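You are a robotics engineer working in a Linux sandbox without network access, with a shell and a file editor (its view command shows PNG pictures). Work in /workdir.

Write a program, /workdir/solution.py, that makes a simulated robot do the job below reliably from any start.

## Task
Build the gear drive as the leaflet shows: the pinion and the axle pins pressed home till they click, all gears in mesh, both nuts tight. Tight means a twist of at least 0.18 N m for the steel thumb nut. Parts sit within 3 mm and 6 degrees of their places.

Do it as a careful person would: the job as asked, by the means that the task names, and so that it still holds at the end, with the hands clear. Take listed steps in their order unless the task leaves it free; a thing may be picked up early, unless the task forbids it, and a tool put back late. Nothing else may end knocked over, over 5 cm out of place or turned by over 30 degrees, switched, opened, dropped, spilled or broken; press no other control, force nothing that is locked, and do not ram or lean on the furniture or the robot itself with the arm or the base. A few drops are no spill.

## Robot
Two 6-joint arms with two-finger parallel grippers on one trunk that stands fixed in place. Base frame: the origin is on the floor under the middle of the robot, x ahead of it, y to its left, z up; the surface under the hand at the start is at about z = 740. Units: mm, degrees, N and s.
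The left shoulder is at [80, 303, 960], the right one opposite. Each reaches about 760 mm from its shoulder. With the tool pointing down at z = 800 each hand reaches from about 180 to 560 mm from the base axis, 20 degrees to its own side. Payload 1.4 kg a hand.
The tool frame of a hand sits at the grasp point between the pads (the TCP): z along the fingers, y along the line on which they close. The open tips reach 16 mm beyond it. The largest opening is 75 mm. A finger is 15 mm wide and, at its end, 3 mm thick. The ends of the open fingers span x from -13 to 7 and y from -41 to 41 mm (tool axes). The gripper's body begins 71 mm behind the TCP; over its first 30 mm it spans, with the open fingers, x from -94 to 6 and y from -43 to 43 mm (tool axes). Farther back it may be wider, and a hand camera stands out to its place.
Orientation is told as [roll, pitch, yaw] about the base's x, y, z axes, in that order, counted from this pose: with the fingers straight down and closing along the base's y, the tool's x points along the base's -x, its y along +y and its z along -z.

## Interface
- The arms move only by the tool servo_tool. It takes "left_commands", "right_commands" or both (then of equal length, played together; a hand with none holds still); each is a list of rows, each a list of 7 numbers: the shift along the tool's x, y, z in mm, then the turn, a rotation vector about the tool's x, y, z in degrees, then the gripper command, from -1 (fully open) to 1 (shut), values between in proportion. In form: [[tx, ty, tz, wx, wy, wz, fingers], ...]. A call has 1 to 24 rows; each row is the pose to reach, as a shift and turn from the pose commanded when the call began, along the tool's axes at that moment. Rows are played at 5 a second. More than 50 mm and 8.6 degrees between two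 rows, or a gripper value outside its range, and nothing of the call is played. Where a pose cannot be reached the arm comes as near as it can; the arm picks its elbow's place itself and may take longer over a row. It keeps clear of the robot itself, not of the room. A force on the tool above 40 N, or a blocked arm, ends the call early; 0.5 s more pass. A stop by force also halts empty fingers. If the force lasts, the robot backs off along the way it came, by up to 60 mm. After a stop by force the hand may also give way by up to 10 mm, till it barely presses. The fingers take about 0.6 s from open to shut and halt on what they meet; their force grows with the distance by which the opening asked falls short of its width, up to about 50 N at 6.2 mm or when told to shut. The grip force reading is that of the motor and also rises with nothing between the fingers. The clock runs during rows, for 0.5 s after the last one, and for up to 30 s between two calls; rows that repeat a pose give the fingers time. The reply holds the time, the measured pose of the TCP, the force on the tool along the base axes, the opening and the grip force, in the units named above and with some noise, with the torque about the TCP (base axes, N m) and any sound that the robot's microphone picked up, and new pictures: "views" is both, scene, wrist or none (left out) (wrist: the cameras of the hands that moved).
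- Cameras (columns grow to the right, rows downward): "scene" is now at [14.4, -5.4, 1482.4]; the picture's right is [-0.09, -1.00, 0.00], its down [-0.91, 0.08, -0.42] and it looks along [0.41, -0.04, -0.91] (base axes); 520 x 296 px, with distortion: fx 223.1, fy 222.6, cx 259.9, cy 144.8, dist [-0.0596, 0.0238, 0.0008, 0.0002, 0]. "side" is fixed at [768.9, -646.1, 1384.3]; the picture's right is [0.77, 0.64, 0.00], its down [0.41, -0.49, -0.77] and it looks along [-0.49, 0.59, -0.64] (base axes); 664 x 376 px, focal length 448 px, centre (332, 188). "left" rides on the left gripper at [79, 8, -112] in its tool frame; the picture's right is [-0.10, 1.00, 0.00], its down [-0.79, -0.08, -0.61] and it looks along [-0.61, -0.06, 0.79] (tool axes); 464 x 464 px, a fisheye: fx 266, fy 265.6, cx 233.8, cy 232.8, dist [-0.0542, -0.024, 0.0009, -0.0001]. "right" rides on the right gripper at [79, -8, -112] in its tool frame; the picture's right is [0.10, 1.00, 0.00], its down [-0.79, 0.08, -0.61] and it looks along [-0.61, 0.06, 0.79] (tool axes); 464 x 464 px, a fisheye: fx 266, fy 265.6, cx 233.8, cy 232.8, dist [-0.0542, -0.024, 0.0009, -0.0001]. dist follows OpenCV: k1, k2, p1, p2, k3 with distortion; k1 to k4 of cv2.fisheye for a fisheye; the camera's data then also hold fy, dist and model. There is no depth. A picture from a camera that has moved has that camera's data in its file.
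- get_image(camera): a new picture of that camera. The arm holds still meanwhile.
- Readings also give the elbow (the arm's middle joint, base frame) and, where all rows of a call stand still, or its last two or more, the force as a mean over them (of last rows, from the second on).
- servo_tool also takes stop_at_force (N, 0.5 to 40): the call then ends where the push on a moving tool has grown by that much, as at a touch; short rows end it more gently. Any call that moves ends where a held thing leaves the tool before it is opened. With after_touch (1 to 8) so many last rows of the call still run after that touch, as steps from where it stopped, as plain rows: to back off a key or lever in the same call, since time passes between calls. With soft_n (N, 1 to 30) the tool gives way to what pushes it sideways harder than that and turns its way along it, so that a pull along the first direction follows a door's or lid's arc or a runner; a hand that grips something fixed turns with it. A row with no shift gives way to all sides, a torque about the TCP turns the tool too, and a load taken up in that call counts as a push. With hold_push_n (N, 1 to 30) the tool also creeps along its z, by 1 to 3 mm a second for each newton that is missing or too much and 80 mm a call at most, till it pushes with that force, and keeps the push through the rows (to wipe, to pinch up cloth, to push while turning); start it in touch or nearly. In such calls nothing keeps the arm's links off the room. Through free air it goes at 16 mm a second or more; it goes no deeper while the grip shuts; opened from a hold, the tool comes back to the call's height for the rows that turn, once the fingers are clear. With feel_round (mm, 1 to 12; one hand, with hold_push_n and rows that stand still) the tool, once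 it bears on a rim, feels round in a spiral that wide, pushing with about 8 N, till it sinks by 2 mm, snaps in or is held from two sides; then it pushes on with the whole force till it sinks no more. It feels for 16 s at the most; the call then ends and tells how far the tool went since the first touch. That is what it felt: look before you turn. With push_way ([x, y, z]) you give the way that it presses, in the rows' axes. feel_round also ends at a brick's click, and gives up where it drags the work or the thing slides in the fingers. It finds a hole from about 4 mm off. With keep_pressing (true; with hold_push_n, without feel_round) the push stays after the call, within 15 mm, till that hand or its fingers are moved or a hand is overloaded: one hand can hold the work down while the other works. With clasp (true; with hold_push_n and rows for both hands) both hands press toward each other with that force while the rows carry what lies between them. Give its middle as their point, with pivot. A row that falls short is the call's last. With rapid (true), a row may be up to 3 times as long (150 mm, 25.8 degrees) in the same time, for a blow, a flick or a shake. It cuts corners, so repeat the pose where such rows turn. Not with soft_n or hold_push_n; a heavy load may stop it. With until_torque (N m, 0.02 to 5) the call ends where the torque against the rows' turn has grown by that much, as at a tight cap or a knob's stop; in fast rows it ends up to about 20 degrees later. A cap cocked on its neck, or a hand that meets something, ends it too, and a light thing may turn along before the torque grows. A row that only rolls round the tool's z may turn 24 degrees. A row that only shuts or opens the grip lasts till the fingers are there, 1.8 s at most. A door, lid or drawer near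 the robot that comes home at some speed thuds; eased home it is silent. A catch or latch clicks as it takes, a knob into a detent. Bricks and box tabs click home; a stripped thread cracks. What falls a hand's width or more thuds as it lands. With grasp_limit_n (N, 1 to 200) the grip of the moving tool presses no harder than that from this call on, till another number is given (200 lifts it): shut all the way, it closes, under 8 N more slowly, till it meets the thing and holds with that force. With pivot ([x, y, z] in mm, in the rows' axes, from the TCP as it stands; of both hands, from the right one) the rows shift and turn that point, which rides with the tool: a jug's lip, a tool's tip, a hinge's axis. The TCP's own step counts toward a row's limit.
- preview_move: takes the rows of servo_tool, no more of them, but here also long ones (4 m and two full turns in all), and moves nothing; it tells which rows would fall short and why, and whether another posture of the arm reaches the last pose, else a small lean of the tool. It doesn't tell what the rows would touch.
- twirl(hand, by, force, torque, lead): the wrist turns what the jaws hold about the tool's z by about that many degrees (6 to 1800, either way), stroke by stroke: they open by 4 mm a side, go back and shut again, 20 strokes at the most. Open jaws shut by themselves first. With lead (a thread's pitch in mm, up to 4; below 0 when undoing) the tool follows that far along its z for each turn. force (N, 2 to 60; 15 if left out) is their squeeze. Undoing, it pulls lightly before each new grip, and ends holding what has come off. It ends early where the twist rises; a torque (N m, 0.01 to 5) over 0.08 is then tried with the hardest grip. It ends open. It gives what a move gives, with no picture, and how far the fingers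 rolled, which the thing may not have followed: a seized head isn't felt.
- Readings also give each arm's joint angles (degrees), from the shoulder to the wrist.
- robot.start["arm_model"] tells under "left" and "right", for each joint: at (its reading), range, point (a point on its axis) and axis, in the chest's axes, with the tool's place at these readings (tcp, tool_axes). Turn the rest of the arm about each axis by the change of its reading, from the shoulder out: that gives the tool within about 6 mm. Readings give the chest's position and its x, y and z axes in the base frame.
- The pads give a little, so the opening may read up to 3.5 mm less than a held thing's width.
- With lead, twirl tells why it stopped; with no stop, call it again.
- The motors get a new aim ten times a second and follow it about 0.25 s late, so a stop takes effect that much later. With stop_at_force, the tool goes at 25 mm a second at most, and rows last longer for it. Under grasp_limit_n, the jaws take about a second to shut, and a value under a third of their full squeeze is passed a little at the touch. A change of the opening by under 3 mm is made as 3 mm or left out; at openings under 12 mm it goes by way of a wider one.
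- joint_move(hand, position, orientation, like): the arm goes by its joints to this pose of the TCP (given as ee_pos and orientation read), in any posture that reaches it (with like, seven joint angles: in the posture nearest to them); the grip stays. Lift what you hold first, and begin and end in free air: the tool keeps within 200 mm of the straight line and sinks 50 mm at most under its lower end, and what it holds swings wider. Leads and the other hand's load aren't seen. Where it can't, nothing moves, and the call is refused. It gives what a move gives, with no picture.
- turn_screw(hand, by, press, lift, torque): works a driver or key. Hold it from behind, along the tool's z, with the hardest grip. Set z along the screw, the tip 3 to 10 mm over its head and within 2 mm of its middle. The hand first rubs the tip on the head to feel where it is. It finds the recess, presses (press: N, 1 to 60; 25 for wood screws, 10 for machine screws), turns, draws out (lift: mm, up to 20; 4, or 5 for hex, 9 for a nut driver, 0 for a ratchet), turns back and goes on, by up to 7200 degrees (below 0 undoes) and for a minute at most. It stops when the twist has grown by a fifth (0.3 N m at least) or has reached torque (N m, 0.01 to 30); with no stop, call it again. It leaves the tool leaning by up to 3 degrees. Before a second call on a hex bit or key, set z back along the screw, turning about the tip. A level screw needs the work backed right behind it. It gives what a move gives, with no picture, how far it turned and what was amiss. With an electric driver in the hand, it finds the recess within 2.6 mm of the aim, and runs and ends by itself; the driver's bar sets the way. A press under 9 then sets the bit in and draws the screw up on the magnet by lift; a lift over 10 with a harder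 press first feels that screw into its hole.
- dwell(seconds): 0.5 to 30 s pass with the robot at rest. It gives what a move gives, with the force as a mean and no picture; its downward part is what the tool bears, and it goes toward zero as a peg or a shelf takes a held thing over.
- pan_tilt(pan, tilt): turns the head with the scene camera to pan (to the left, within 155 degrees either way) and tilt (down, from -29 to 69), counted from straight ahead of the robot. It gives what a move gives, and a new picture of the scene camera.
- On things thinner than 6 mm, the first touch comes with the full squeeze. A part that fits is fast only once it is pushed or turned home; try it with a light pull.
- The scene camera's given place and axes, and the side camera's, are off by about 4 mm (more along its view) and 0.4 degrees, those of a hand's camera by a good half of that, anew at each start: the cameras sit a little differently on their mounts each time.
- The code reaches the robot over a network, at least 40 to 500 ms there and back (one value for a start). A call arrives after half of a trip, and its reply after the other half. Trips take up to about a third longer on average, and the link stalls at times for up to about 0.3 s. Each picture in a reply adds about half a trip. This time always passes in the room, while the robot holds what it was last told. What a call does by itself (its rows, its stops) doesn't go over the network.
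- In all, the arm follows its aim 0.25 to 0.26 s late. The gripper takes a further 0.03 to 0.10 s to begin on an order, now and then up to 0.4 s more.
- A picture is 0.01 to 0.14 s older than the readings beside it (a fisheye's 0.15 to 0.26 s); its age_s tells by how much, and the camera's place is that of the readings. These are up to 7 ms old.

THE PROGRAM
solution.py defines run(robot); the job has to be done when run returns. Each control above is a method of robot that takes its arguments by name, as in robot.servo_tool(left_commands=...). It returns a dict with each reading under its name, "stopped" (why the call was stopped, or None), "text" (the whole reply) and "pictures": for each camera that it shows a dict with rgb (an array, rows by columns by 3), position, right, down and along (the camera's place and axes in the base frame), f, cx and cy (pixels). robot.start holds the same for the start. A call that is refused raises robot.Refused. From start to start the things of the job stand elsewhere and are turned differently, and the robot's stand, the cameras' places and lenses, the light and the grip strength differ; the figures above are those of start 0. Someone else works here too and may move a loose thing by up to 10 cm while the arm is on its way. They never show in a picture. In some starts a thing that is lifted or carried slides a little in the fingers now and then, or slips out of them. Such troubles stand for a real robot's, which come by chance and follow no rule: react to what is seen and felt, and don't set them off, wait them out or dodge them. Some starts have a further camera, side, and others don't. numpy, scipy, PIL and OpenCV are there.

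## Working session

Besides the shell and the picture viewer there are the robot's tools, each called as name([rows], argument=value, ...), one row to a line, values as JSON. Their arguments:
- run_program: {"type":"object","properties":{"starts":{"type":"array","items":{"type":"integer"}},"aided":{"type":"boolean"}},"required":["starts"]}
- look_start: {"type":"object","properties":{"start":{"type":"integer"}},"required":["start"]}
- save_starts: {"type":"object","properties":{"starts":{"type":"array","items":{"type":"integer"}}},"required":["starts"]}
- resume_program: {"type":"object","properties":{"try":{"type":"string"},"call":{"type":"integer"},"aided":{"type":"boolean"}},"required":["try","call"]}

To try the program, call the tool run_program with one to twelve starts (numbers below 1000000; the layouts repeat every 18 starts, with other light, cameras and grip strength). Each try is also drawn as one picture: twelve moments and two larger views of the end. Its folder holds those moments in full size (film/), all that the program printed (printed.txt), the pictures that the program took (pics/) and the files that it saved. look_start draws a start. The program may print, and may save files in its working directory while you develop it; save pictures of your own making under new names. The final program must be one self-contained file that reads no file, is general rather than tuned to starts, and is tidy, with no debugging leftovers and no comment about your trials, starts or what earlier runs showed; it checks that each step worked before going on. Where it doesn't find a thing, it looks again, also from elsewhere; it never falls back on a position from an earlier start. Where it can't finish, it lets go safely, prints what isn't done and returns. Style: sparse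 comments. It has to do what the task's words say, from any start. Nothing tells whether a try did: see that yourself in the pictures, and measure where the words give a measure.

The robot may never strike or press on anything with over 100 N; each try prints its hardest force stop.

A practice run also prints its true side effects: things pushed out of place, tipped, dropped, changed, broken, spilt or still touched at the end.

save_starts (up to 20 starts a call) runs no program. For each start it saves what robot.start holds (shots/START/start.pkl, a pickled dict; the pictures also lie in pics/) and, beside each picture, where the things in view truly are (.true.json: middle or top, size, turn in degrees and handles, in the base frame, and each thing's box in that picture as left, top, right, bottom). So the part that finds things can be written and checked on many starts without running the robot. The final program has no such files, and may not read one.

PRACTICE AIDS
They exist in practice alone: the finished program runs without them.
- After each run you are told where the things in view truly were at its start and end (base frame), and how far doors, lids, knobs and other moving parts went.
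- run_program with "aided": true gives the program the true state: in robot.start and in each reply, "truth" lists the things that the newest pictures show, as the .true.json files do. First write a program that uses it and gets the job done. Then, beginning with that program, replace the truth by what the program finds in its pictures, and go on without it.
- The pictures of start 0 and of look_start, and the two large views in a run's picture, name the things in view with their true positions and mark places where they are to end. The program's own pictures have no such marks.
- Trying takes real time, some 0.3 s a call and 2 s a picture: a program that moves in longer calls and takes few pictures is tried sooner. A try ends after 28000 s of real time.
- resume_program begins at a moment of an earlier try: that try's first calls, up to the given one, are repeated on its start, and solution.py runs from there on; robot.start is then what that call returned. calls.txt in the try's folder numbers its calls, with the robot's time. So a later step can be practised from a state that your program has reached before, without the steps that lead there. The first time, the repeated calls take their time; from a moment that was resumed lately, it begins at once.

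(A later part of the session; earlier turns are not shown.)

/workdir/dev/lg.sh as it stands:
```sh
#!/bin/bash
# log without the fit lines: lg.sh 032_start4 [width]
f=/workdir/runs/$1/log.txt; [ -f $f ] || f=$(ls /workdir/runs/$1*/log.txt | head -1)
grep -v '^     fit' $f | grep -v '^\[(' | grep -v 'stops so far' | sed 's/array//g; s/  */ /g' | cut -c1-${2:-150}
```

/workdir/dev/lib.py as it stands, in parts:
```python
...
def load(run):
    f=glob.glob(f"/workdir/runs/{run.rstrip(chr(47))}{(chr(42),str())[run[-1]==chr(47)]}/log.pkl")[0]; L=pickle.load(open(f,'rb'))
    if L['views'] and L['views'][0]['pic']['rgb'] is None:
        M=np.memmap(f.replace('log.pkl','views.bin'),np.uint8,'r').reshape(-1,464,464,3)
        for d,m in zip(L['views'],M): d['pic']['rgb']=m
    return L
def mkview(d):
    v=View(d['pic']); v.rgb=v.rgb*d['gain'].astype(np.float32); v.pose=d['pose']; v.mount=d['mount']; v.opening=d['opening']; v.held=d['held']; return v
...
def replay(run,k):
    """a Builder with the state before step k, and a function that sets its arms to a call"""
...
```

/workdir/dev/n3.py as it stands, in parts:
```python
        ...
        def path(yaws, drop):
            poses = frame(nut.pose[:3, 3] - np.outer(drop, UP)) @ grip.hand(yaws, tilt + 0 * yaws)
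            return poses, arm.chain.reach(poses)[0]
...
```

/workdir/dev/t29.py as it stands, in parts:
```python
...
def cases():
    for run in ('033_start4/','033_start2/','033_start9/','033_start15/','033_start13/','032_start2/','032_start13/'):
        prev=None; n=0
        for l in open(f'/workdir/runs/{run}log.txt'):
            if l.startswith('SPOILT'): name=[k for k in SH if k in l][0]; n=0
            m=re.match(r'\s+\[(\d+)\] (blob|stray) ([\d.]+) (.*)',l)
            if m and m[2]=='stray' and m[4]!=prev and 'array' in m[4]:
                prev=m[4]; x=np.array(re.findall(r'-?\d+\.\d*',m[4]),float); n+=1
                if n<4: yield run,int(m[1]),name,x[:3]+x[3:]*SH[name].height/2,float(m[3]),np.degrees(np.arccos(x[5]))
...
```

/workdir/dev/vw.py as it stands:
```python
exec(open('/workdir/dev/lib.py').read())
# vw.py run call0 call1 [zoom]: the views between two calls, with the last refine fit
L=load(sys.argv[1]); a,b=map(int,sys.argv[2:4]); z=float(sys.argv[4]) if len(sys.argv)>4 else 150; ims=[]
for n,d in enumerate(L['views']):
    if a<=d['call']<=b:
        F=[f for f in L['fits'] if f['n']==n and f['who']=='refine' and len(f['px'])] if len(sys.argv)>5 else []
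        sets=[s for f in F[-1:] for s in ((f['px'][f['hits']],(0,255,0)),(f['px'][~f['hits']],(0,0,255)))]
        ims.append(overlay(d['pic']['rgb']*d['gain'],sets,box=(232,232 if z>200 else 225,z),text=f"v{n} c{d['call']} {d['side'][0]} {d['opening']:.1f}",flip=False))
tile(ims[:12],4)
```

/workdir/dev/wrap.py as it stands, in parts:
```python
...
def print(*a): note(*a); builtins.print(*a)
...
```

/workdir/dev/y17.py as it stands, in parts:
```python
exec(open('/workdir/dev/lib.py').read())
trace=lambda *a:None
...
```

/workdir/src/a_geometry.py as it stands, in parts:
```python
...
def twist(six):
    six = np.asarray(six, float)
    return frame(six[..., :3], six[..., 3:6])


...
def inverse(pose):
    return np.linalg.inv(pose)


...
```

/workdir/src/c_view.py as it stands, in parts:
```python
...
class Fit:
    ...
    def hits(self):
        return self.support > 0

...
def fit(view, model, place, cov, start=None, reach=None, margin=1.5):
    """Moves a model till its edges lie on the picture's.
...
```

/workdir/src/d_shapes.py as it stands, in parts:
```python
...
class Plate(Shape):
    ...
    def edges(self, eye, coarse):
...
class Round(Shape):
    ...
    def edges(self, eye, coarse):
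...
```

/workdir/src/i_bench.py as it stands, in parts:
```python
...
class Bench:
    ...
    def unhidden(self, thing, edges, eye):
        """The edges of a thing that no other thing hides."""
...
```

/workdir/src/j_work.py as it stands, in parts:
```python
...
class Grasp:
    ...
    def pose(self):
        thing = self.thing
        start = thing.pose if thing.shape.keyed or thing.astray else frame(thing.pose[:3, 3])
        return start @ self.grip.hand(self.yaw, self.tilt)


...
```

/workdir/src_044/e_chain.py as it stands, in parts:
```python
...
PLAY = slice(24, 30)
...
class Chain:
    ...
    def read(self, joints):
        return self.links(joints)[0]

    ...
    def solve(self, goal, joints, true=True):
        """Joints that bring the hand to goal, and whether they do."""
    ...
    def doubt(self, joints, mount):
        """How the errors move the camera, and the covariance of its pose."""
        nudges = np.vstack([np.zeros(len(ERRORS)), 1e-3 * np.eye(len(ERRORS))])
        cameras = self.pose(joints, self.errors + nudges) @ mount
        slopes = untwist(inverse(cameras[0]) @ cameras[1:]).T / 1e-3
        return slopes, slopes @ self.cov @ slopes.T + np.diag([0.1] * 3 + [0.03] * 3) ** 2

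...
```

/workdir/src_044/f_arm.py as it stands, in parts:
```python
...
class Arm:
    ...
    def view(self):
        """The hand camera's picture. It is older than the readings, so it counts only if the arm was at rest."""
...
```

```bash
cd /workdir; python3 dev/vw.py 046_start129/ 123 165 232; grep 'sight_plate' runs/046_start129/log.txt | sed 's/array//g; s/  */ /g' | sed -n '1,70p' | cut -c1-140; dev/lg.sh 046_start129 | head -5; grep '^\[(' runs/046_start129/log.txt
```

```text
 fit v0 sight_plate 500/524 [ 9.29 6.45 4.41 0.66 -1.28 3.08] sd [1.35 1.19 0.58 0.24 0.23 0.11]
 fit v1 sight_plate 491/527 [-0.85 0.14 -0.08 -0.08 -0.16 -0.04] sd [0.86 0.98 0.46 0.19 0.15 0.11]
 fit v2 sight_plate 467/522 [-2.24 0.08 -1.71 -0.6 0.69 1.08] sd [0.74 0.9 0.64 0.15 0.1 0.23]
 fit v3 sight_plate 517/529 [ 1.72 0.16 0.34 0.17 -0.31 -0.24] sd [0.61 1.02 0.51 0.25 0.12 0.08]
 fit v4 sight_plate 487/528 [ 0. -0.43 -0.67 0.04 0.08 -0.05] sd [0.57 0.81 0.58 0.14 0.1 0.13]
 fit v5 sight_plate 445/473 [ 0.24 0.04 -0.16 0.01 0.03 0.07] sd [0.81 0.69 0.47 0.17 0.17 0.09]
 fit v6 sight_plate 490/528 [ 0.09 0.12 -0.19 0.03 0.02 -0.06] sd [0.62 0.62 0.4 0.12 0.11 0.07]
 fit v7 sight_plate 444/468 [0.1 0.44 0.12 0.01 0.02 0.1 ] sd [0.6 0.67 0.4 0.16 0.13 0.08]
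 fit v8 sight_plate 448/473 [ 0.33 0.15 -0.08 0.08 0.12 0.06] sd [0.64 0.64 0.41 0.09 0.1 0.09]
 fit v9 sight_plate 443/495 [ 0.06 0.37 -0.04 -0.11 0.05 0. ] sd [0.7 0.8 0.66 0.14 0.1 0.1 ]
 fit v10 sight_plate 356/405 [-0.61 0.36 -0.11 -0.01 -0.08 -0.02] sd [0.59 0.56 0.82 0.14 0.1 0.1 ]
 fit v11 sight_plate 512/532 [-0.14 0.36 0.07 -0.17 0.08 -0.01] sd [0.42 0.42 0.48 0.1 0.07 0.08]
 fit v12 sight_plate 519/527 [-8.2 9.2 0.27 1.88 -0.14 -2.78] sd [0.95 1.29 0.58 0.28 0.17 0.09]
 fit v13 sight_plate 517/521 [-0.15 -0.13 0.03 0.08 0.03 -0. ] sd [0.74 0.94 0.42 0.2 0.13 0.1 ]
 fit v14 sight_plate 472/505 [-3.39 0.1 1.88 -0.79 -0.28 -0.23] sd [0.74 0.9 0.54 0.16 0.1 0.21]
 fit v15 sight_plate 501/528 [-0.45 -0.26 0.68 -0.03 0.01 0.28] sd [0.82 0.79 0.46 0.15 0.15 0.08]
 fit v16 sight_plate 494/528 [ 0.95 0.18 0.71 0.32 -0.01 -0.05] sd [0.8 0.81 0.49 0.2 0.17 0.09]
 fit v17 sight_plate 515/529 [-0.32 1.04 0.71 -0.04 0.14 0.14] sd [0.72 0.66 0.43 0.16 0.15 0.08]
 fit v18 sight_plate 507/528 [-0.3 -0.24 -0.02 -0.03 -0.03 0.1 ] sd [0.56 0.57 0.36 0.1 0.09 0.11]
 fit v19 sight_plate 498/527 [-0.51 -0.44 0.42 -0.14 -0.01 -0.22] sd [0.59 0.66 0.47 0.13 0.11 0.08]
 fit v20 sight_plate 467/481 [-0. 0.18 0.24 0.02 -0. -0.01] sd [0.55 0.59 0.39 0.09 0.09 0.08]
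 fit v21 sight_plate 469/495 [-0.02 0.09 0.19 -0.02 0.15 0.18] sd [0.62 0.69 0.64 0.12 0.1 0.08]
 fit v22 sight_plate 132/132 [ 0.12 0.25 0.02 -0.07 -0.01 0.02] sd [0.54 0.5 0.8 0.13 0.11 0.09]
 fit v23 sight_plate 514/520 [-0.07 0.12 0.41 -0.13 -0.1 0.05] sd [0.37 0.4 0.43 0.1 0.07 0.06]
 fit v24 sight_plate 452/469 [-0.13 -0.25 -0.08 0.11 -0.01 -0.03] sd [0.49 0.51 0.36 0.08 0.08 0.08]
 fit v25 sight_plate 319/327 [ 0.09 -0.17 0.01 0.04 -0.03 -0.02] sd [0.53 0.65 0.59 0.12 0.1 0.09]
 fit v26 sight_plate 95/95 [ 0.08 -0.35 -0.03 0.1 0. -0.01] sd [0.48 0.46 0.69 0.12 0.11 0.1 ]
 fit v27 sight_plate 503/515 [-0.27 -0.19 -0.45 0.03 -0.02 0.01] sd [0.41 0.4 0.44 0.08 0.08 0.1 ]
 fit v28 sight_plate 0/0 [0. 0. 0. 0. 0. 0.] sd [1. 0.87 1.08 0.15 0.16 0.14]
 fit v29 sight_plate 0/0 [0. 0. 0. 0. 0. 0.] sd [0.86 0.87 0.74 0.18 0.14 0.16]
 fit v30 sight_plate 0/0 [0. 0. 0. 0. 0. 0.] sd [0.91 0.87 0.75 0.18 0.15 0.16]
 fit v31 sight_plate 0/0 [0. 0. 0. 0. 0. 0.] sd [0.96 0.9 0.77 0.18 0.15 0.16]
 fit v32 sight_plate 67/67 [-0.63 -0.29 0.13 0.01 -0.07 -0.09] sd [0.64 0.4 0.64 0.13 0.14 0.12]
 fit v33 sight_plate 70/71 [-0.41 -0.33 -0.51 0.07 0.01 -0.09] sd [0.53 0.42 0.56 0.13 0.14 0.11]
 fit v34 sight_plate 393/408 [-0.04 0.56 0.3 0.01 0.02 -0.08] sd [0.5 0.48 0.47 0.11 0.1 0.1 ]
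 fit v35 sight_plate 334/357 [-0.1 -0.2 -0.2 0.05 -0.02 -0.01] sd [0.43 0.4 0.45 0.1 0.09 0.09]
 fit v36 sight_plate 318/358 [-0.08 0.08 0.01 0.04 -0.04 0. ] sd [0.41 0.33 0.44 0.09 0.09 0.09]
 fit v37 sight_plate 215/259 [-0.06 -0.41 -0.64 0.03 0.09 -0.03] sd [0.33 0.26 0.23 0.07 0.1 0.08]
 fit v38 sight_plate 219/266 [ 0.1 0.17 0.01 -0.01 0.03 -0.02] sd [0.31 0.24 0.18 0.07 0.1 0.07]
 fit v39 sight_plate 165/214 [-0.1 -0.25 -0.18 0.01 0.01 0.02] sd [0.29 0.22 0.18 0.07 0.1 0.08]
 fit v40 sight_plate 300/449 [-0.21 0.12 0.35 -0.03 0.02 -0.02] sd [0.34 0.26 0.24 0.07 0.09 0.07]
 fit v41 sight_plate 34/177 [ 0.15 -0.01 -0.01 -0.01 0.02 0.02] sd [0.63 0.89 0.85 0.14 0.16 0.13]
 fit v42 sight_plate 0/0 [0. 0. 0. 0. 0. 0.] sd [0.77 0.78 0.68 0.17 0.14 0.11]
 fit v43 sight_plate 32/179 [ 0.17 -0.01 -0. -0.01 0.03 0.03] sd [0.65 0.94 0.89 0.14 0.16 0.14]
 fit v44 sight_plate 126/133 [ 0.29 0.22 0.09 -0.08 -0.09 0.09] sd [0.47 0.41 0.59 0.11 0.1 0.09]
 fit v45 sight_plate 36/177 [-0. 0.24 0.19 -0.01 -0. 0. ] sd [0.62 0.9 0.88 0.14 0.16 0.14]
 fit v46 sight_plate 0/0 [0. 0. 0. 0. 0. 0.] sd [0.77 0.77 0.65 0.16 0.15 0.12]
 fit v47 sight_plate 142/177 [ 1.51 -1.43 -0.39 0.27 0.2 0.15] sd [0.55 0.55 0.76 0.1 0.11 0.13]
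 fit v48 sight_plate 87/93 [-0.11 0.13 -0.11 -0.02 -0.06 0.01] sd [0.55 0.64 0.66 0.11 0.1 0.13]
 fit v49 sight_plate 71/72 [-0.22 0.18 -0.02 -0.04 -0.06 -0. ] sd [0.58 0.64 0.66 0.1 0.1 0.13]
 fit v50 sight_plate 130/158 [-0.52 0.21 0.09 -0.01 -0.03 -0.07] sd [0.6 0.33 0.5 0.06 0.11 0.1 ]
 fit v51 sight_plate 246/299 [ 0.24 -0.14 -0.02 0.07 0.05 0.05] sd [0.57 0.32 0.48 0.06 0.1 0.1 ]
 fit v52 sight_plate 93/95 [-0.26 -0.13 -0.18 0.02 -0.04 -0. ] sd [0.54 0.37 0.41 0.08 0.1 0.11]
 fit v53 sight_plate 35/35 [ 0.04 -0.08 -0.01 0.01 0.01 0.02] sd [0.57 0.34 0.43 0.08 0.11 0.11]
 fit v54 sight_plate 30/30 [ 0.05 -0.18 -0.05 0.02 0.01 0.03] sd [0.62 0.34 0.46 0.08 0.12 0.12]
 fit v55 sight_plate 418/443 [-0.07 0.21 -0.09 -0.07 -0.05 0.05] sd [0.29 0.34 0.23 0.1 0.07 0.05]
 fit v56 sight_plate 414/441 [-0.41 0.01 0.04 -0.01 -0.06 0.01] sd [0.26 0.31 0.2 0.09 0.06 0.04]
 fit v57 sight_plate 413/444 [-0.21 -0.11 -0.01 0.01 -0.03 -0.04] sd [0.22 0.28 0.18 0.09 0.06 0.04]
 fit v58 sight_plate 386/450 [ 0.75 0.16 0.2 -0.07 0.12 0. ] sd [0.23 0.29 0.21 0.08 0.06 0.04]
 fit v59 sight_plate 423/475 [-0.27 -0.04 -0.07 -0.01 -0.02 -0.03] sd [0.31 0.32 0.26 0.07 0.06 0.06]
 fit v60 sight_plate 34/34 [ 0.12 0.23 0.02 -0.04 0.02 0.03] sd [0.49 0.44 0.5 0.12 0.1 0.11]
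 fit v61 sight_plate 29/29 [ 0.52 0.04 -0.28 -0.01 0.07 -0. ] sd [0.52 0.45 0.51 0.12 0.11 0.12]
 fit v62 sight_plate 14/14 [ 0.32 0.11 -0.14 -0.02 0.05 0. ] sd [0.57 0.5 0.52 0.13 0.11 0.12]
 fit v63 sight_plate 397/424 [-0.07 0.03 -0.1 -0.03 0.03 -0.03] sd [0.28 0.32 0.24 0.09 0.07 0.05]
 fit v64 sight_plate 401/423 [-0.06 -0.03 -0.07 0. 0.02 -0.04] sd [0.25 0.3 0.21 0.08 0.06 0.04]
 fit v65 sight_plate 382/421 [-0.06 -0.09 -0.05 0.01 -0.01 -0.01] sd [0.23 0.28 0.19 0.08 0.06 0.04]
 fit v66 sight_plate 375/432 [ 0.09 0.22 0.38 -0.05 0.02 0.05] sd [0.25 0.3 0.23 0.08 0.06 0.04]
 fit v67 sight_plate 93/95 [ 0.29 0.15 -0.16 -0.04 0.05 0.02] sd [0.38 0.38 0.42 0.11 0.09 0.1 ]
 fit v68 sight_plate 92/92 [-0.1 -0.07 0.02 0.01 -0.02 -0.01] sd [0.35 0.37 0.39 0.11 0.09 0.1 ]
 fit v69 sight_plate 78/78 [ 0.19 0.31 0.02 -0.06 0.04 0.03] sd [0.33 0.36 0.37 0.11 0.09 0.1 ]
STEP the motor 208.1 72
 [72] plan True 45.06 right 180 -16
 [74] TROUBLE the motor is not where it was
 [77] plan False 38.25 right 0 33
 [83] grip 0 [-0.73 0.76 1.13] [ 0.02 -0.01 0.81]
[('bridge bar', [0.0, -120.0]), ('yellow gear', [-382.0, -85.0]), ('orange gear', [-371.0, 60.0]), ('blue gear', [-58.0, 167.0]), ('yellow spacer', [-311.0, -83.0]), ('orange spacer', [-193.0, 85.0]), ('blue spacer', [-8.0, 99.0]), ('thumb nut', [158.0, 88.0]), ('thumb nut', [295.0, 47.0]), ('pinion', [145.0, 180.0]), ('axle pin', [200.0, 0.0]), ('axle pin', [250.0, 0.0]), ('axle pin', [300.0, 0.0]), ('sleeve', [5.0, 142.0]), ('sleeve', [-98.0, -160.0]), ('wooden ring', [-260.0, -116.0]), ('wooden ring', [-200.0, -116.0]), ('motor', [362.0, 171.0]), ('rests', [0.0, -120.0])]
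```

View /workdir/v/a.png

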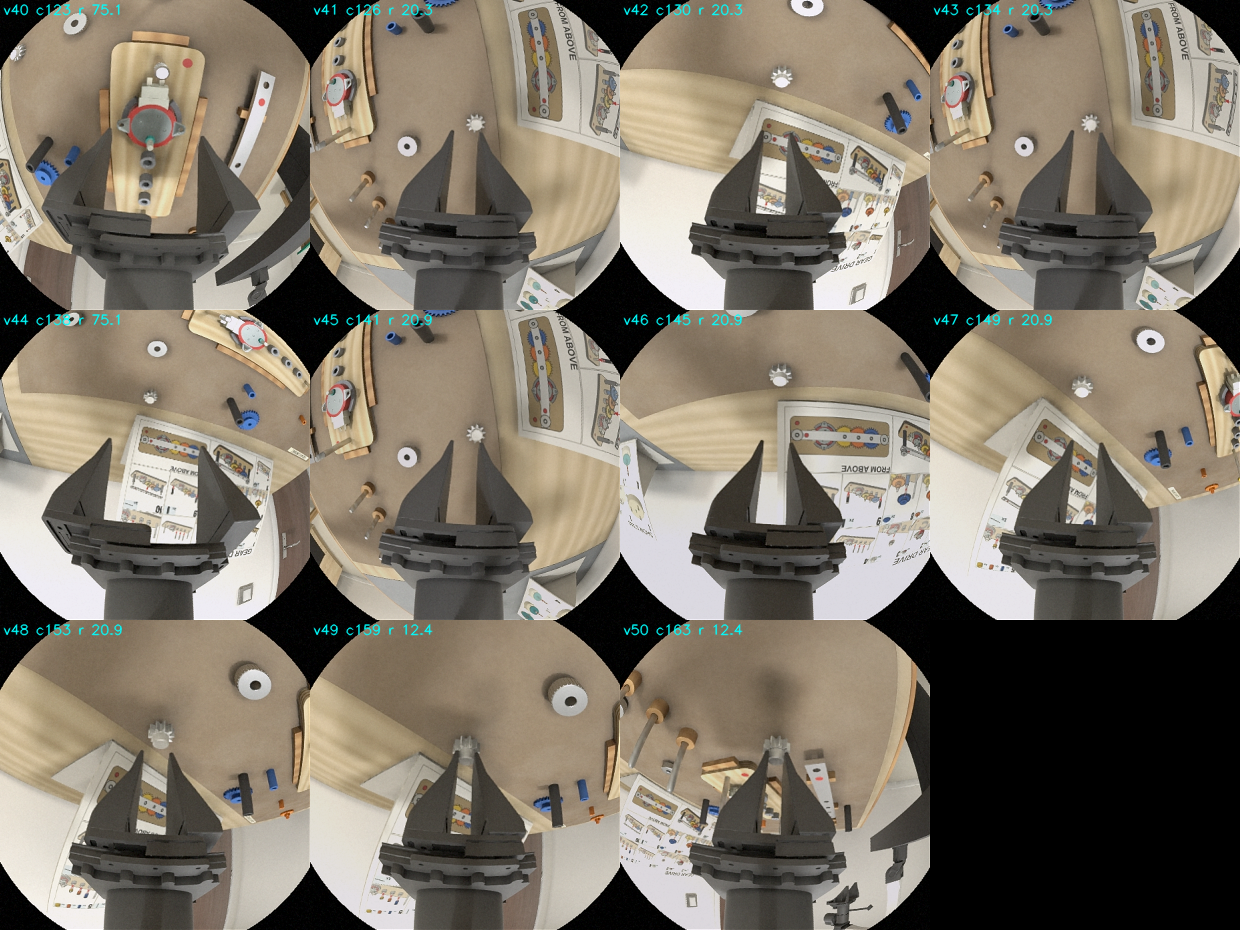

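```bash
cd /workdir; cat > dev/y18.py <<'EOF'
exec(open('/workdir/dev/lib.py').read())
trace=lambda *a:None
import re,os
for run in sorted(glob.glob('/workdir/runs/04[236]_start*')):
    run=os.path.basename(run)+'/'; txt=open(f'/workdir/runs/{run}log.txt').read(); step=-1; bad=[]; n=0
    for l in txt.splitlines():
        if l.startswith('STEP'): step+=1
        m=re.match(r' *fit v(\d+) sight_plate +(\d+)/(\d+)',l)
        if m:
            v,h,t=map(int,m.groups()); n+=1
            if t>70 and h<0.65*t and 0<=step<16: bad.append((step,v,h,t))
    out=[]
    for step,v,h,t in bad:
        b,at,L=replay(run,step); d=L['views'][v]; view=mkview(d); res=[]
        for k in (3,):
            f=fit(view,lambda eye,coarse:b.unhidden(b.plate,Plate().edges(eye,coarse),eye),lambda values:inverse(view.pose@twist(values)),d['cov']*k*k)
            res.append(f'{f.hits.sum()}/{len(f.hits)} {f.values.round(1)}')
        out.append(f'   s{step} v{v} {h}/{t} -> '+' '.join(res))
    print(run,n,len(bad)); print('\n'.join(out[:8]))
EOF
timeout 560 python3 dev/y18.py
```

```text
042_start100/ 180 1
   s8 v93 214/338 -> 215/337 [-0.3  0.3  0.3  0.  -0.   0. ]
042_start101/ 206 0

042_start102/ 206 1
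   s8 v118 195/303 -> 212/304 [-1.   0.1 -0.6  0.  -0.1  0.1]
042_start103/ 186 1
   s10 v102 6/94 -> 76/95 [ 0.8 -0.1  0.  -0.   0.3  0. ]
042_start104/ 191 3
   s0 v35 302/467 -> 304/467 [ 0.2  0.3 -0.  -0.1 -0.  -0.1]
   s10 v102 133/219 -> 144/217 [ 0.2 -0.3 -0.4  0.  -0.1  0.1]
   s13 v131 31/78 -> 63/79 [-1.  -0.8 -0.5  0.1 -0.   0. ]
042_start105/ 186 16
   s8 v88 61/158 -> 116/141 [-3.7 -1.8 -1.7 -0.1 -0.4 -0. ]
   s8 v89 28/105 -> 73/96 [-1.9 -0.8 -1.5 -0.1 -0.2 -0. ]
   s8 v90 30/93 -> 70/81 [-1.2 -0.8 -1.3 -0.3 -0.2 -0.1]
   s9 v96 52/253 -> 53/251 [ 0.5 -1.  -0.1  0.1  0.1  0.1]
   s9 v97 53/181 -> 60/171 [-0.6 -0.7  0.2  0.1 -0.1 -0.1]
   s9 v98 37/157 -> 45/137 [-1.3 -0.5  0.2 -0.1 -0.2 -0.2]
   s9 v99 31/245 -> 208/236 [ 1.1 -3.5 -0.9  0.2  0.4  0. ]
   s9 v100 32/247 -> 215/240 [ 1.4 -3.5 -1.   0.2  0.3 -0. ]
042_start106/ 177 1
   s10 v95 35/172 -> 139/170 [ 3.6  1.6  0.5  0.1  0.1 -0.1]
042_start107/ 180 2
   s6 v80 123/198 -> 171/201 [-0.8  0.6  0.7 -0.  -0.2  0.1]
   s8 v94 229/362 -> 228/362 [-0.3  1.   0.4  0.1  0.   0. ]
043_start108/ 204 2
   s0 v30 238/388 -> 264/392 [ 0.6 -0.2 -0.3 -0.2 -0.  -0. ]
   s5 v63 46/74 -> 50/140 [-0.4  0.1 -0.3  0.  -0.  -0.1]
043_start109/ 179 0

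043_start110/ 177 1
   s10 v101 11/105 -> 74/105 [ 0.7 -0.9 -0.1  0.2  0.1  0.1]
043_start111/ 198 3
   s1 v40 36/189 -> 53/206 [-0.5 -3.7 -1.4  0.1 -0.  -0.2]
   s1 v42 35/183 -> 37/183 [ 0.2  0.1  0.  -0.  -0.   0. ]
   s1 v44 38/188 -> 39/189 [ 0.2  0.   0.1 -0.  -0.1  0. ]
043_start112/ 177 3
   s4 v58 76/367 -> 333/374 [-0.7  2.   0.4 -0.2  0.   0.1]
   s10 v104 50/313 -> 249/273 [-2.2  0.8  0.  -0.3 -0.1 -0.1]
   s15 v153 41/93 -> 87/90 [ 2.   0.2  0.2  0.1  0.3 -0.1]
043_start113/ 189 0

043_start114/ 173 1
   s0 v24 54/474 -> 466/474 [ 3.   3.2  3.  -0.  -0.3  0.4]
043_start115/ 177 0

046_start124/ 188 2
   s10 v98 47/185 -> 152/184 [ 4.   2.   1.3  0.1  0.2 -0. ]
   s10 v99 25/73 -> 71/83 [ 4.2  3.5  0.5  0.3  0.3 -0. ]
046_start125/ 184 1
   s8 v92 159/359 -> 237/361 [-0.1  1.9  1.   0.1 -0.   0.2]
046_start126/ 182 0

046_start127/ 204 0

046_start128/ 191 3
   s13 v123 86/140 -> 128/140 [-1.4 -1.1 -1.3  0.2  0.2 -0.2]
   s13 v124 58/127 -> 100/126 [-1.3 -1.  -1.6  0.2  0.2 -0.2]
   s13 v125 83/168 -> 125/168 [-1.1 -1.  -1.7  0.3  0.2 -0.1]
046_start129/ 209 7
   s1 v41 34/177 -> 46/190 [-0.2 -3.4 -1.5  0.1  0.  -0.1]
   s1 v43 32/179 -> 55/189 [ 0.  -3.6 -1.3  0.1  0.1 -0.1]
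   s1 v45 36/177 -> 51/189 [-0.1 -2.9 -1.1  0.1 -0.  -0.1]
   s4 v80 43/380 -> 335/379 [ 0.4 -2.7 -1.4  0.3  0.1 -0.3]
   s12 v136 35/179 -> 162/172 [-2.2 -1.1  1.2  0.2 -0.3 -0.1]
   s12 v137 46/179 -> 169/180 [-3.5 -2.2  1.5  0.1 -0.4 -0.2]
   s12 v138 35/180 -> 162/179 [-3.4 -1.8  1.   0.1 -0.2 -0.1]
```

```bash
cd /workdir; cat > dev/y18.py <<'EOF'
exec(open('/workdir/dev/lib.py').read())
trace=lambda *a:None
import re,os
for run in sorted(glob.glob('/workdir/runs/04[236]_start*')):
    run=os.path.basename(run)+'/'; txt=open(f'/workdir/runs/{run}log.txt').read(); step=-1; bad=[]; n=0
    for l in txt.splitlines():
        if l.startswith('STEP'): step+=1
        m=re.match(r' *fit v(\d+) sight_plate +(\d+)/(\d+)',l)
        if m:
            v,h,t=map(int,m.groups()); n+=1
            if t>70 and h<0.65*t and 0<=step<16: bad.append((step,v,h,t))
    out=[]
    for step,v,h,t in bad:
        b,at,L=replay(run,step); d=L['views'][v]; view=mkview(d); res=[]; arm=b.arms[d['side']=='right']
        S=arm.chain.doubt(d['joints'],arm.mount)[0][:,PLAY]
        for k in (0.35,0.7):
            cov=d['cov']+k*k*S@S.T
            f=fit(view,lambda eye,coarse:b.unhidden(b.plate,Plate().edges(eye,coarse),eye),lambda values:inverse(view.pose@twist(values)),cov)
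            res.append(f'{f.hits.sum()}/{len(f.hits)} {(k*k*S.T@np.linalg.solve(cov,f.values)).round(2)}')
        out.append(f'   s{step} v{v} {h}/{t} -> '+' '.join(res)+f" q {d['joints'].round()} lead {(d['aim']-d['joints']).round(1)}")
    if bad: print(run,n,len(bad)); print('\n'.join(out[:16]))
EOF
timeout 560 python3 dev/y18.py | sed 's/  */ /g'
```

```text
042_start100/ 180 1
 s8 v93 214/338 -> 215/337 [ 0.04 0.02 -0.05 -0.02 0.01 -0. ] 219/337 [ 0.06 0.06 -0.14 0.04 0.05 0.02] q [40. 57. 50. 47. 91. 5.] lead [ 0.3 -2.4 -0.3 0.3 -0.4 -0.3]
042_start102/ 206 1
 s8 v118 195/303 -> 212/304 [ 0.14 -0.09 0.06 0.12 0.06 0.02] 212/305 [ 0.16 -0.1 0.06 0.14 0.1 0.04] q [39. 52. 64. 35. 89. 1.] lead [-0.2 -2. -0.8 0.4 -0.3 0.4]
042_start103/ 186 1
 s10 v102 6/94 -> 78/95 [ 0.1 -0.03 0.05 0.06 -0.18 -0.06] 79/95 [ 0.06 -0.04 0.06 0.07 -0.28 -0.11] q [ 42. 48. 67. 41. 82. -18.] lead [-0. -2. -0.8 0.5 0.4 -0.4]
042_start104/ 191 3
 s0 v35 302/467 -> 307/467 [ 0.04 -0.07 0.03 -0.02 -0.06 -0.05] 307/467 [ 0.02 -0.12 0.12 -0.09 -0.1 -0.08] q [ 32. 48. 73. 62. 92. -57.] lead [ 0.5 -1.9 -0.8 0.5 0.7 -0.3]
 s10 v102 133/219 -> 141/217 [ 0.01 -0.05 0.06 0.05 -0.01 -0.12] 141/217 [-0.04 -0.1 0.1 0.09 -0. -0.18] q [17. 43. 96. 46. 89. 6.] lead [-0.2 0.6 -0.2 -0.4 -0.4 0.5]
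 s13 v131 31/78 -> 63/79 [ 0.14 0.13 -0.04 -0.04 -0.1 0.09] 63/79 [ 0.14 0.18 -0.05 -0.08 -0.09 0.16] q [ 24. 38. 104. 28. 109. 55.] lead [-0.7 1.3 0. -1.1 0.8 -1.1]
042_start105/ 186 16
 s8 v88 61/158 -> 114/144 [ 0.22 -0.03 0.31 0.41 -0.16 -0.23] 113/145 [ 0.18 -0.13 0.4 0.41 -0.15 -0.3 ] q [ 2. 49. 60. 65. 92. -60.] lead [-0.1 0.2 2.2 -1.5 0.4 -0.6]
 s8 v89 28/105 -> 74/100 [ 0.14 -0.08 0.19 0.29 -0.13 -0.14] 73/100 [ 0.07 -0.17 0.21 0.31 -0.11 -0.23] q [ 3. 51. 72. 51. 91. -60.] lead [ 0.4 1.4 -0. 0.1 -0.6 -0.5]
 s8 v90 30/93 -> 67/80 [ 0.07 -0.09 0.14 0.26 -0.24 -0.14] 70/81 [-0.11 -0.1 0.17 0.27 -0.39 -0.23] q [ 3. 52. 74. 48. 92. -60.] lead [ 0.2 0.8 0.2 -0.2 0.5 -0.3]
 s9 v96 52/253 -> 51/251 [ 0.13 0. 0.01 -0. -0.11 0.02] 156/241 [ 1.26 -0.06 0.95 1.1 0.28 0.02] q [ 20. 67. 41. 53. 59. 112.] lead [ 0.2 1.1 -0.1 -0.8 -1.1 0.7]
 s9 v97 53/181 -> 61/171 [ 0.04 0.07 -0.13 -0.23 -0.06 0.11] 131/214 [ 0.9 0.01 1.24 1.19 -0.28 0.29] q [ 21. 71. 49. 42. 59. 112.] lead [-0.5 1.5 -0.1 -0.1 -1.3 -0.5]
 s9 v98 37/157 -> 45/137 [-0.07 0.05 -0.16 -0.23 0.1 0.07] 123/175 [ 0.64 0.06 1.24 1.22 -0.43 0.35] q [ 21. 71. 50. 40. 58. 112.] lead [-0.3 1. -0.2 0.5 -0.4 -0.3]
 s9 v99 31/245 -> 207/236 [ 0.21 -0.06 0.32 0.39 -0.21 0.1 ] 209/237 [ 0.21 -0.12 0.43 0.38 -0.25 0.11] q [25. 52. 66. 74. 60. 59.] lead [ 0.5 1.6 0.4 -0.3 -1.3 -0.4]
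 s9 v100 32/247 -> 214/240 [ 0.19 -0.07 0.33 0.38 -0.23 0.1 ] 214/240 [ 0.19 -0.14 0.46 0.36 -0.28 0.1 ] q [25. 53. 66. 72. 60. 59.] lead [ 0.4 1. 0.9 -0.7 -1.4 -0.6]
 s9 v101 34/242 -> 205/234 [ 0.11 -0.09 0.31 0.37 -0.09 0.04] 206/234 [ 0.11 -0.16 0.43 0.35 -0.11 0.04] q [25. 53. 68. 70. 59. 59.] lead [ 0.1 2. 0.8 -1.5 0.4 -0.6]
 s9 v102 35/246 -> 214/239 [ 0.14 -0.07 0.31 0.35 -0.14 0.07] 214/239 [ 0.15 -0.14 0.43 0.32 -0.16 0.09] q [25. 53. 68. 71. 60. 59.] lead [-0.3 2. 1.2 -1.9 0.6 -0.3]
 s9 v103 33/244 -> 219/244 [ 0.24 -0.02 0.35 0.36 -0.15 0.09] 220/244 [ 0.27 -0.1 0.47 0.33 -0.15 0.14] q [25. 54. 68. 69. 60. 59.] lead [-0.1 1.3 0.6 -0.2 1. 0.7]
 s9 v104 48/265 -> 219/263 [ 0.09 0.07 0.34 0.26 -0.2 0.11] 221/263 [ 0.06 0.03 0.5 0.2 -0.29 0.09] q [25. 54. 68. 69. 60. 59.] lead [ 0.1 -2. -0.5 0.2 0.5 -0.1]
 s10 v106 22/132 -> 24/133 [ 0.08 -0.02 -0.03 -0.02 -0.04 0.03] 108/138 [ 0.44 -0.09 0.74 0.92 -0.31 0.16] q [ 19. 56. 54. 62. 83. 107.] lead [-0.5 1.8 -0.9 0.5 -0.9 0.3]
 s10 v107 21/110 -> 51/113 [ 0.21 -0.15 0.15 0.29 -0.15 0.05] 79/115 [ 0.41 -0.09 0.79 0.59 -0.09 -0.03] q [ 19. 58. 63. 50. 84. 107.] lead [-0.4 1.5 0.2 -0.3 0.7 -0.5]
 s10 v108 24/103 -> 77/111 [ 0.28 -0.11 0.49 0.52 -0.17 -0.07] 77/111 [ 0.26 -0.11 0.71 0.53 -0.17 -0.02] q [ 19. 58. 67. 47. 84. 107.] lead [-0.3 0.8 -0.2 0.4 0.4 -0.4]
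 s10 v112 67/130 -> 97/130 [ 0.14 0.11 -0.02 -0.12 -0.1 -0.02] 97/130 [ 0.12 0.13 -0. -0.16 -0.14 -0.05] q [ 45. 44. 75. 63. 96. -42.] lead [-0.1 -2.2 -0.2 -0. 0.4 -0.3]
042_start106/ 177 1
 s10 v95 35/172 -> 140/172 [ 0.03 -0. 0.26 0.37 -0.06 -0.13] 139/172 [ 0.02 -0.06 0.35 0.4 -0.02 -0.13] q [ 4. 73. 31. 61. 59. 111.] lead [-0.5 0.6 0.3 -1.5 -0.7 0.7]
042_start107/ 180 2
 s6 v80 123/198 -> 173/201 [ 0.18 -0.03 0.03 0.03 -0.05 -0.05] 172/200 [ 0.19 -0.04 0.05 0.01 -0.02 -0.05] q [ 43. 46. 75. 49. 79. -43.] lead [-0.1 -2.4 -0.2 -0. -0.4 -0.3]
 s8 v94 229/362 -> 230/362 [ 0.1 -0.05 0.05 0.02 0.04 0.07] 229/363 [ 0.14 -0.1 0.15 -0.06 0.11 0.11] q [ 52. 53. 57. 72. 89. -106.] lead [ 0.3 -2.3 0.2 -0.4 -0.4 0.6]
043_start108/ 204 2
 s0 v30 238/388 -> 260/392 [ 0.04 -0.13 0.06 0.04 -0.12 -0.01] 264/392 [-0.03 -0.22 0.16 -0.04 -0.21 -0.09] q [ 38. 35. 100. 60. 102. -51.] lead [-0. -1.3 -0.8 0.7 0.8 0.5]
 s5 v63 46/74 -> 49/140 [-0.01 -0.04 0.04 0.09 0.04 -0.05] 49/139 [ 0.05 -0.03 0.09 0.21 -0. -0.22] q [66. 48. 83. 53. 90. 66.] lead [ 0.4 0.9 1. -1. 0.7 0.6]
043_start110/ 177 1
 s10 v101 11/105 -> 76/105 [ 0.06 0.08 0.08 0.05 -0.09 0.04] 75/106 [ 0.02 0.06 0.09 0.08 -0.16 0.03] q [ 48. 55. 53. 43. 86. -13.] lead [-0.3 -1.5 -1.8 1.4 0.3 0.5]
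043_start111/ 198 3
 s1 v40 36/189 -> 52/205 [ 0.37 0.08 -0.03 -0.12 -0.19 0.17] 184/214 [ 0.84 0.37 0.8 0.6 0.23 -0.27] q [ 1. 68. 31. 73. 74. 108.] lead [-0.5 1.3 -0.4 0.3 -1. 0.4]
 s1 v42 35/183 -> 52/206 [ 0.42 0.03 -0.06 -0.14 -0.23 0.18] 173/207 [ 0.89 0.42 0.8 0.62 0.23 -0.29] q [ 1. 69. 30. 74. 74. 108.] lead [-0.5 1.1 -0.3 0.5 -0.9 0.7]
 s1 v44 38/188 -> 52/207 [ 0.41 0.1 0. -0.08 -0.22 0.18] 190/214 [ 0.89 0.38 0.86 0.69 0.24 -0.23] q [ 1. 68. 31. 73. 74. 108.] lead [-0.5 2. -1.6 1.3 -1. 0.4]
043_start112/ 177 3
 s4 v58 76/367 -> 335/375 [-0.24 -0.16 0.01 0.01 0.12 -0.11] 333/374 [-0.24 -0.21 0.11 -0.05 0.11 -0.13] q [52. 60. 48. 67. 88. 73.] lead [-0. 1.5 1. -1.2 -0.4 0.3]
 s10 v104 50/313 -> 249/273 [-0.2 -0.07 -0.13 -0.17 0.21 -0.17] 249/273 [-0.21 -0.1 -0.09 -0.21 0.21 -0.2 ] q [49. 41. 67. 67. 88. -1.] lead [-0. 1. -0.6 -0.3 -0.4 -0.8]
 s15 v153 41/93 -> 88/91 [ 0.24 0.03 0.2 0.2 0.07 -0.25] 89/91 [ 0.59 0.11 0.31 0.09 0.19 -0.28] q [ 18. 54. 53. 70. 88. -72.] lead [ 0.3 1.7 -1.6 0.9 -0.5 -0.6]
043_start114/ 173 1
 s0 v24 54/474 -> 467/474 [-0.41 0.15 -0.14 -0.25 0.08 0.09] 468/474 [-0.47 0.25 -0.27 -0.19 0.01 0.07] q [21. 69. 32. 83. 76. 91.] lead [-0.5 1.3 -0.6 0.3 -1. 1. ]
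046_start124/ 188 2
 s10 v98 47/185 -> 153/185 [ 0.01 0.06 0.37 0.49 -0.05 -0.18] 152/185 [ 0.04 0.06 0.48 0.54 0.03 -0.17] q [ 4. 73. 30. 60. 59. 111.] lead [-0.5 2.4 -1.4 0.1 -1.2 0.3]
 s10 v99 25/73 -> 26/73 [-0.14 0.03 0.06 0.08 0. -0.01] 70/84 [-0.1 -0.01 0.61 0.97 -0.19 -0.24] q [ 5. 83. 26. 56. 59. 111.] lead [ 0.4 2.4 -2.2 1.2 -1.3 0.4]
046_start125/ 184 1
 s8 v92 159/359 -> 240/360 [ 0.22 -0.09 0.09 0.07 0.03 0.01] 243/361 [ 0.28 -0.16 0.23 -0.04 0.14 0.05] q [ 52. 53. 58. 71. 89. -107.] lead [ 0. -2. -0.9 0.5 -0.3 0.5]
046_start128/ 191 3
 s13 v123 86/140 -> 127/140 [-0.13 0.02 0.07 0.11 0.13 -0.38] 129/140 [-0.23 -0.02 0.07 0.21 -0.02 -0.54] q [ 54. 33. 90. 40. 81. -39.] lead [ 0.2 1.6 -1.4 -0.2 -0.7 -0.9]
 s13 v124 58/127 -> 99/126 [-0.09 -0.02 0.08 0.19 0.29 -0.37] 100/126 [-0.06 -0.1 0.11 0.32 0.39 -0.35] q [ 54. 39. 95. 30. 81. -39.] lead [ 0.4 1.4 0.4 -0.5 -1.2 -0.8]
 s13 v125 83/168 -> 125/168 [-0.11 -0.03 0.09 0.22 0.27 -0.27] 125/167 [-0.1 -0.08 0.09 0.34 0.32 -0.26] q [ 54. 42. 96. 26. 81. -39.] lead [ 0.2 0.8 0.2 -0.3 -0.6 -0.4]
046_start129/ 209 7
 s1 v41 34/177 -> 44/193 [ 0.35 0.04 -0.06 -0.14 -0.17 0.15] 179/201 [ 0.76 0.33 0.79 0.59 0.27 -0.17] q [ 1. 68. 32. 72. 74. 107.] lead [-0.4 1.4 -0.6 0.6 -0.8 0.9]
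 s1 v43 32/179 -> 55/189 [ 0.32 0.07 -0.08 -0.2 -0.16 0.21] 181/199 [ 0.76 0.39 0.76 0.55 0.27 -0.16] q [ 1. 68. 31. 72. 74. 108.] lead [ 0.6 1.1 -0.3 0.2 -0.7 0.6]
 s1 v45 36/177 -> 55/189 [ 0.3 0.07 -0.03 -0.12 -0.13 0.14] 180/198 [ 0.74 0.39 0.83 0.63 0.29 -0.32] q [ 1. 68. 31. 73. 74. 108.] lead [-0.5 1.8 -1.6 1.2 -0.7 0.4]
 s4 v80 43/380 -> 335/378 [ 0.33 0.06 0.15 0.13 -0.14 0.05] 333/377 [ 0.34 0.02 0.22 0.09 -0.13 0.06] q [35. 61. 38. 77. 89. 61.] lead [ 0.1 1.2 -0.5 0.4 -0.4 -0.1]
 s12 v136 35/179 -> 162/172 [ 0.15 0.14 0.26 0.16 -0.23 0.08] 162/173 [ 0.04 0.19 0.41 0.07 -0.45 0.09] q [ 10. 66. 45. 58. 55. 104.] lead [ 0.2 1.5 -0.6 -0.5 -1. 0.5]
 s12 v137 46/179 -> 168/179 [ 0.27 0.14 0.37 0.24 -0.21 0.07] 166/178 [ 0.21 0.12 0.58 0.12 -0.36 0.1 ] q [ 10. 69. 44. 56. 55. 104.] lead [-0.6 1.4 0.1 -0.4 -0.9 0.5]
 s12 v138 35/180 -> 160/177 [ 0.24 0.1 0.34 0.18 -0.14 0.05] 160/176 [ 0.2 0.05 0.58 0.04 -0.24 0.09] q [ 10. 71. 46. 52. 55. 104.] lead [-0.3 0.6 -0.1 0.2 -0.4 -0.2]
```

```bash
cd /workdir; python3 dev/vw.py 046_start127/ 72 132 110; python3 - <<'EOF'
exec(open('/workdir/dev/lib.py').read())
L=load('046_start127/')
for n,name,kw,r in L['calls'][76:132]:
    k=[k for k in kw if k.endswith('commands')]
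    if k and (kw[k[0]][0][6]==1): print(n,r['right_opening'],r['right_grasp_force'],r['right_ft_force'])
EOF
sed -n '/STEP the motor/,/STEP the pinion/p' runs/046_start127/log.txt | grep 'sight_plate\|grip\|TROUBLE' | sed 's/array//g; s/  */ /g' | head -24
```

```text
82 7.8 53.3 [-1.8, -1.2, 1.5]
83 7.8 53.1 [-2.2, -1.4, 1.8]
96 7.8 52.7 [0.3, 0.2, 1.4]
97 7.8 53.1 [1.2, 1.4, 1.7]
115 7.8 53.2 [1.9, 0.3, 1.3]
116 7.8 53.6 [0.4, 0.5, 0.7]
131 4.8 53.0 [1.3, 0.7, 1.8]
132 4.8 52.9 [2.6, 0.4, 1.7]
 fit v28 sight_plate 0/0 [0. 0. 0. 0. 0. 0.] sd [0.68 0.94 0.64 0.17 0.13 0.12]
 fit v29 sight_plate 0/0 [0. 0. 0. 0. 0. 0.] sd [0.74 0.97 0.74 0.17 0.14 0.12]
 [78] grip 0 [-0.61 -1.93 -2.81] [-0.06 0.3 0.25]
 [81] grip 1 [0.42 1.85 2.7 ] [ 0.49 -0.53 0.81]
 [85] TROUBLE the fingers did not close on the motor
 fit v30 sight_plate 375/391 [-0.39 -0.3 0.06 0.02 -0.1 0. ] sd [0.35 0.35 0.39 0.1 0.09 0.07]
 fit v31 sight_plate 0/0 [0. 0. 0. 0. 0. 0.] sd [0.58 0.92 0.61 0.17 0.12 0.1 ]
 fit v32 sight_plate 0/0 [0. 0. 0. 0. 0. 0.] sd [0.65 0.94 0.7 0.17 0.13 0.1 ]
 [95] grip 0 [-0.34 0.46 0.59] [-0.04 0.2 0.84]
 [99] TROUBLE the fingers did not close on the motor
 fit v33 sight_plate 372/391 [ 1.39 0.04 -0.35 -0.03 0.13 0.07] sd [0.34 0.36 0.41 0.09 0.08 0.07]
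 fit v34 sight_plate 40/40 [ 0.08 -0.28 -0.17 0.04 0.01 0.01] sd [0.59 0.62 0.7 0.12 0.12 0.13]
 fit v35 sight_plate 26/26 [-0.16 -0.52 -0.2 0.06 -0.03 -0.01] sd [0.71 0.61 0.82 0.13 0.13 0.14]
 [111] grip 0 [-2.27 -0.71 -0.88] [0.25 0.21 0.86]
 [114] grip 1 [0.87 2.07 2.95] [-0.15 -0.62 0.66]
 [118] TROUBLE the fingers did not close on the motor
 fit v36 sight_plate 377/393 [ 0.1 -0.45 0.02 0.06 -0.02 -0.01] sd [0.35 0.35 0.39 0.09 0.09 0.07]
 fit v37 sight_plate 0/0 [0. 0. 0. 0. 0. 0.] sd [0.58 0.87 0.61 0.17 0.12 0.1 ]
 fit v38 sight_plate 0/0 [0. 0. 0. 0. 0. 0.] sd [0.65 0.9 0.71 0.17 0.13 0.1 ]
 [130] grip 0 [-1.23 0.35 -1.43] [ 0.52 -1.59 0.66]
 fit v39 sight_plate 0/0 [0. 0. 0. 0. 0. 0.] sd [0.7 0.91 0.77 0.17 0.14 0.1 ]
 fit v40 sight_plate 307/385 [-0.14 0.24 -0.18 -0.04 0.01 -0.02] sd [0.71 0.56 0.94 0.11 0.14 0.08]
 fit v41 sight_plate 310/382 [-0.06 -0.18 -0.37 0.05 0.03 -0.08] sd [0.63 0.52 0.82 0.1 0.14 0.07]
 fit v42 sight_plate 301/333 [-0.29 0.3 0.31 0.05 -0.06 -0.05] sd [0.58 0.56 0.6 0.1 0.1 0.1 ]
```

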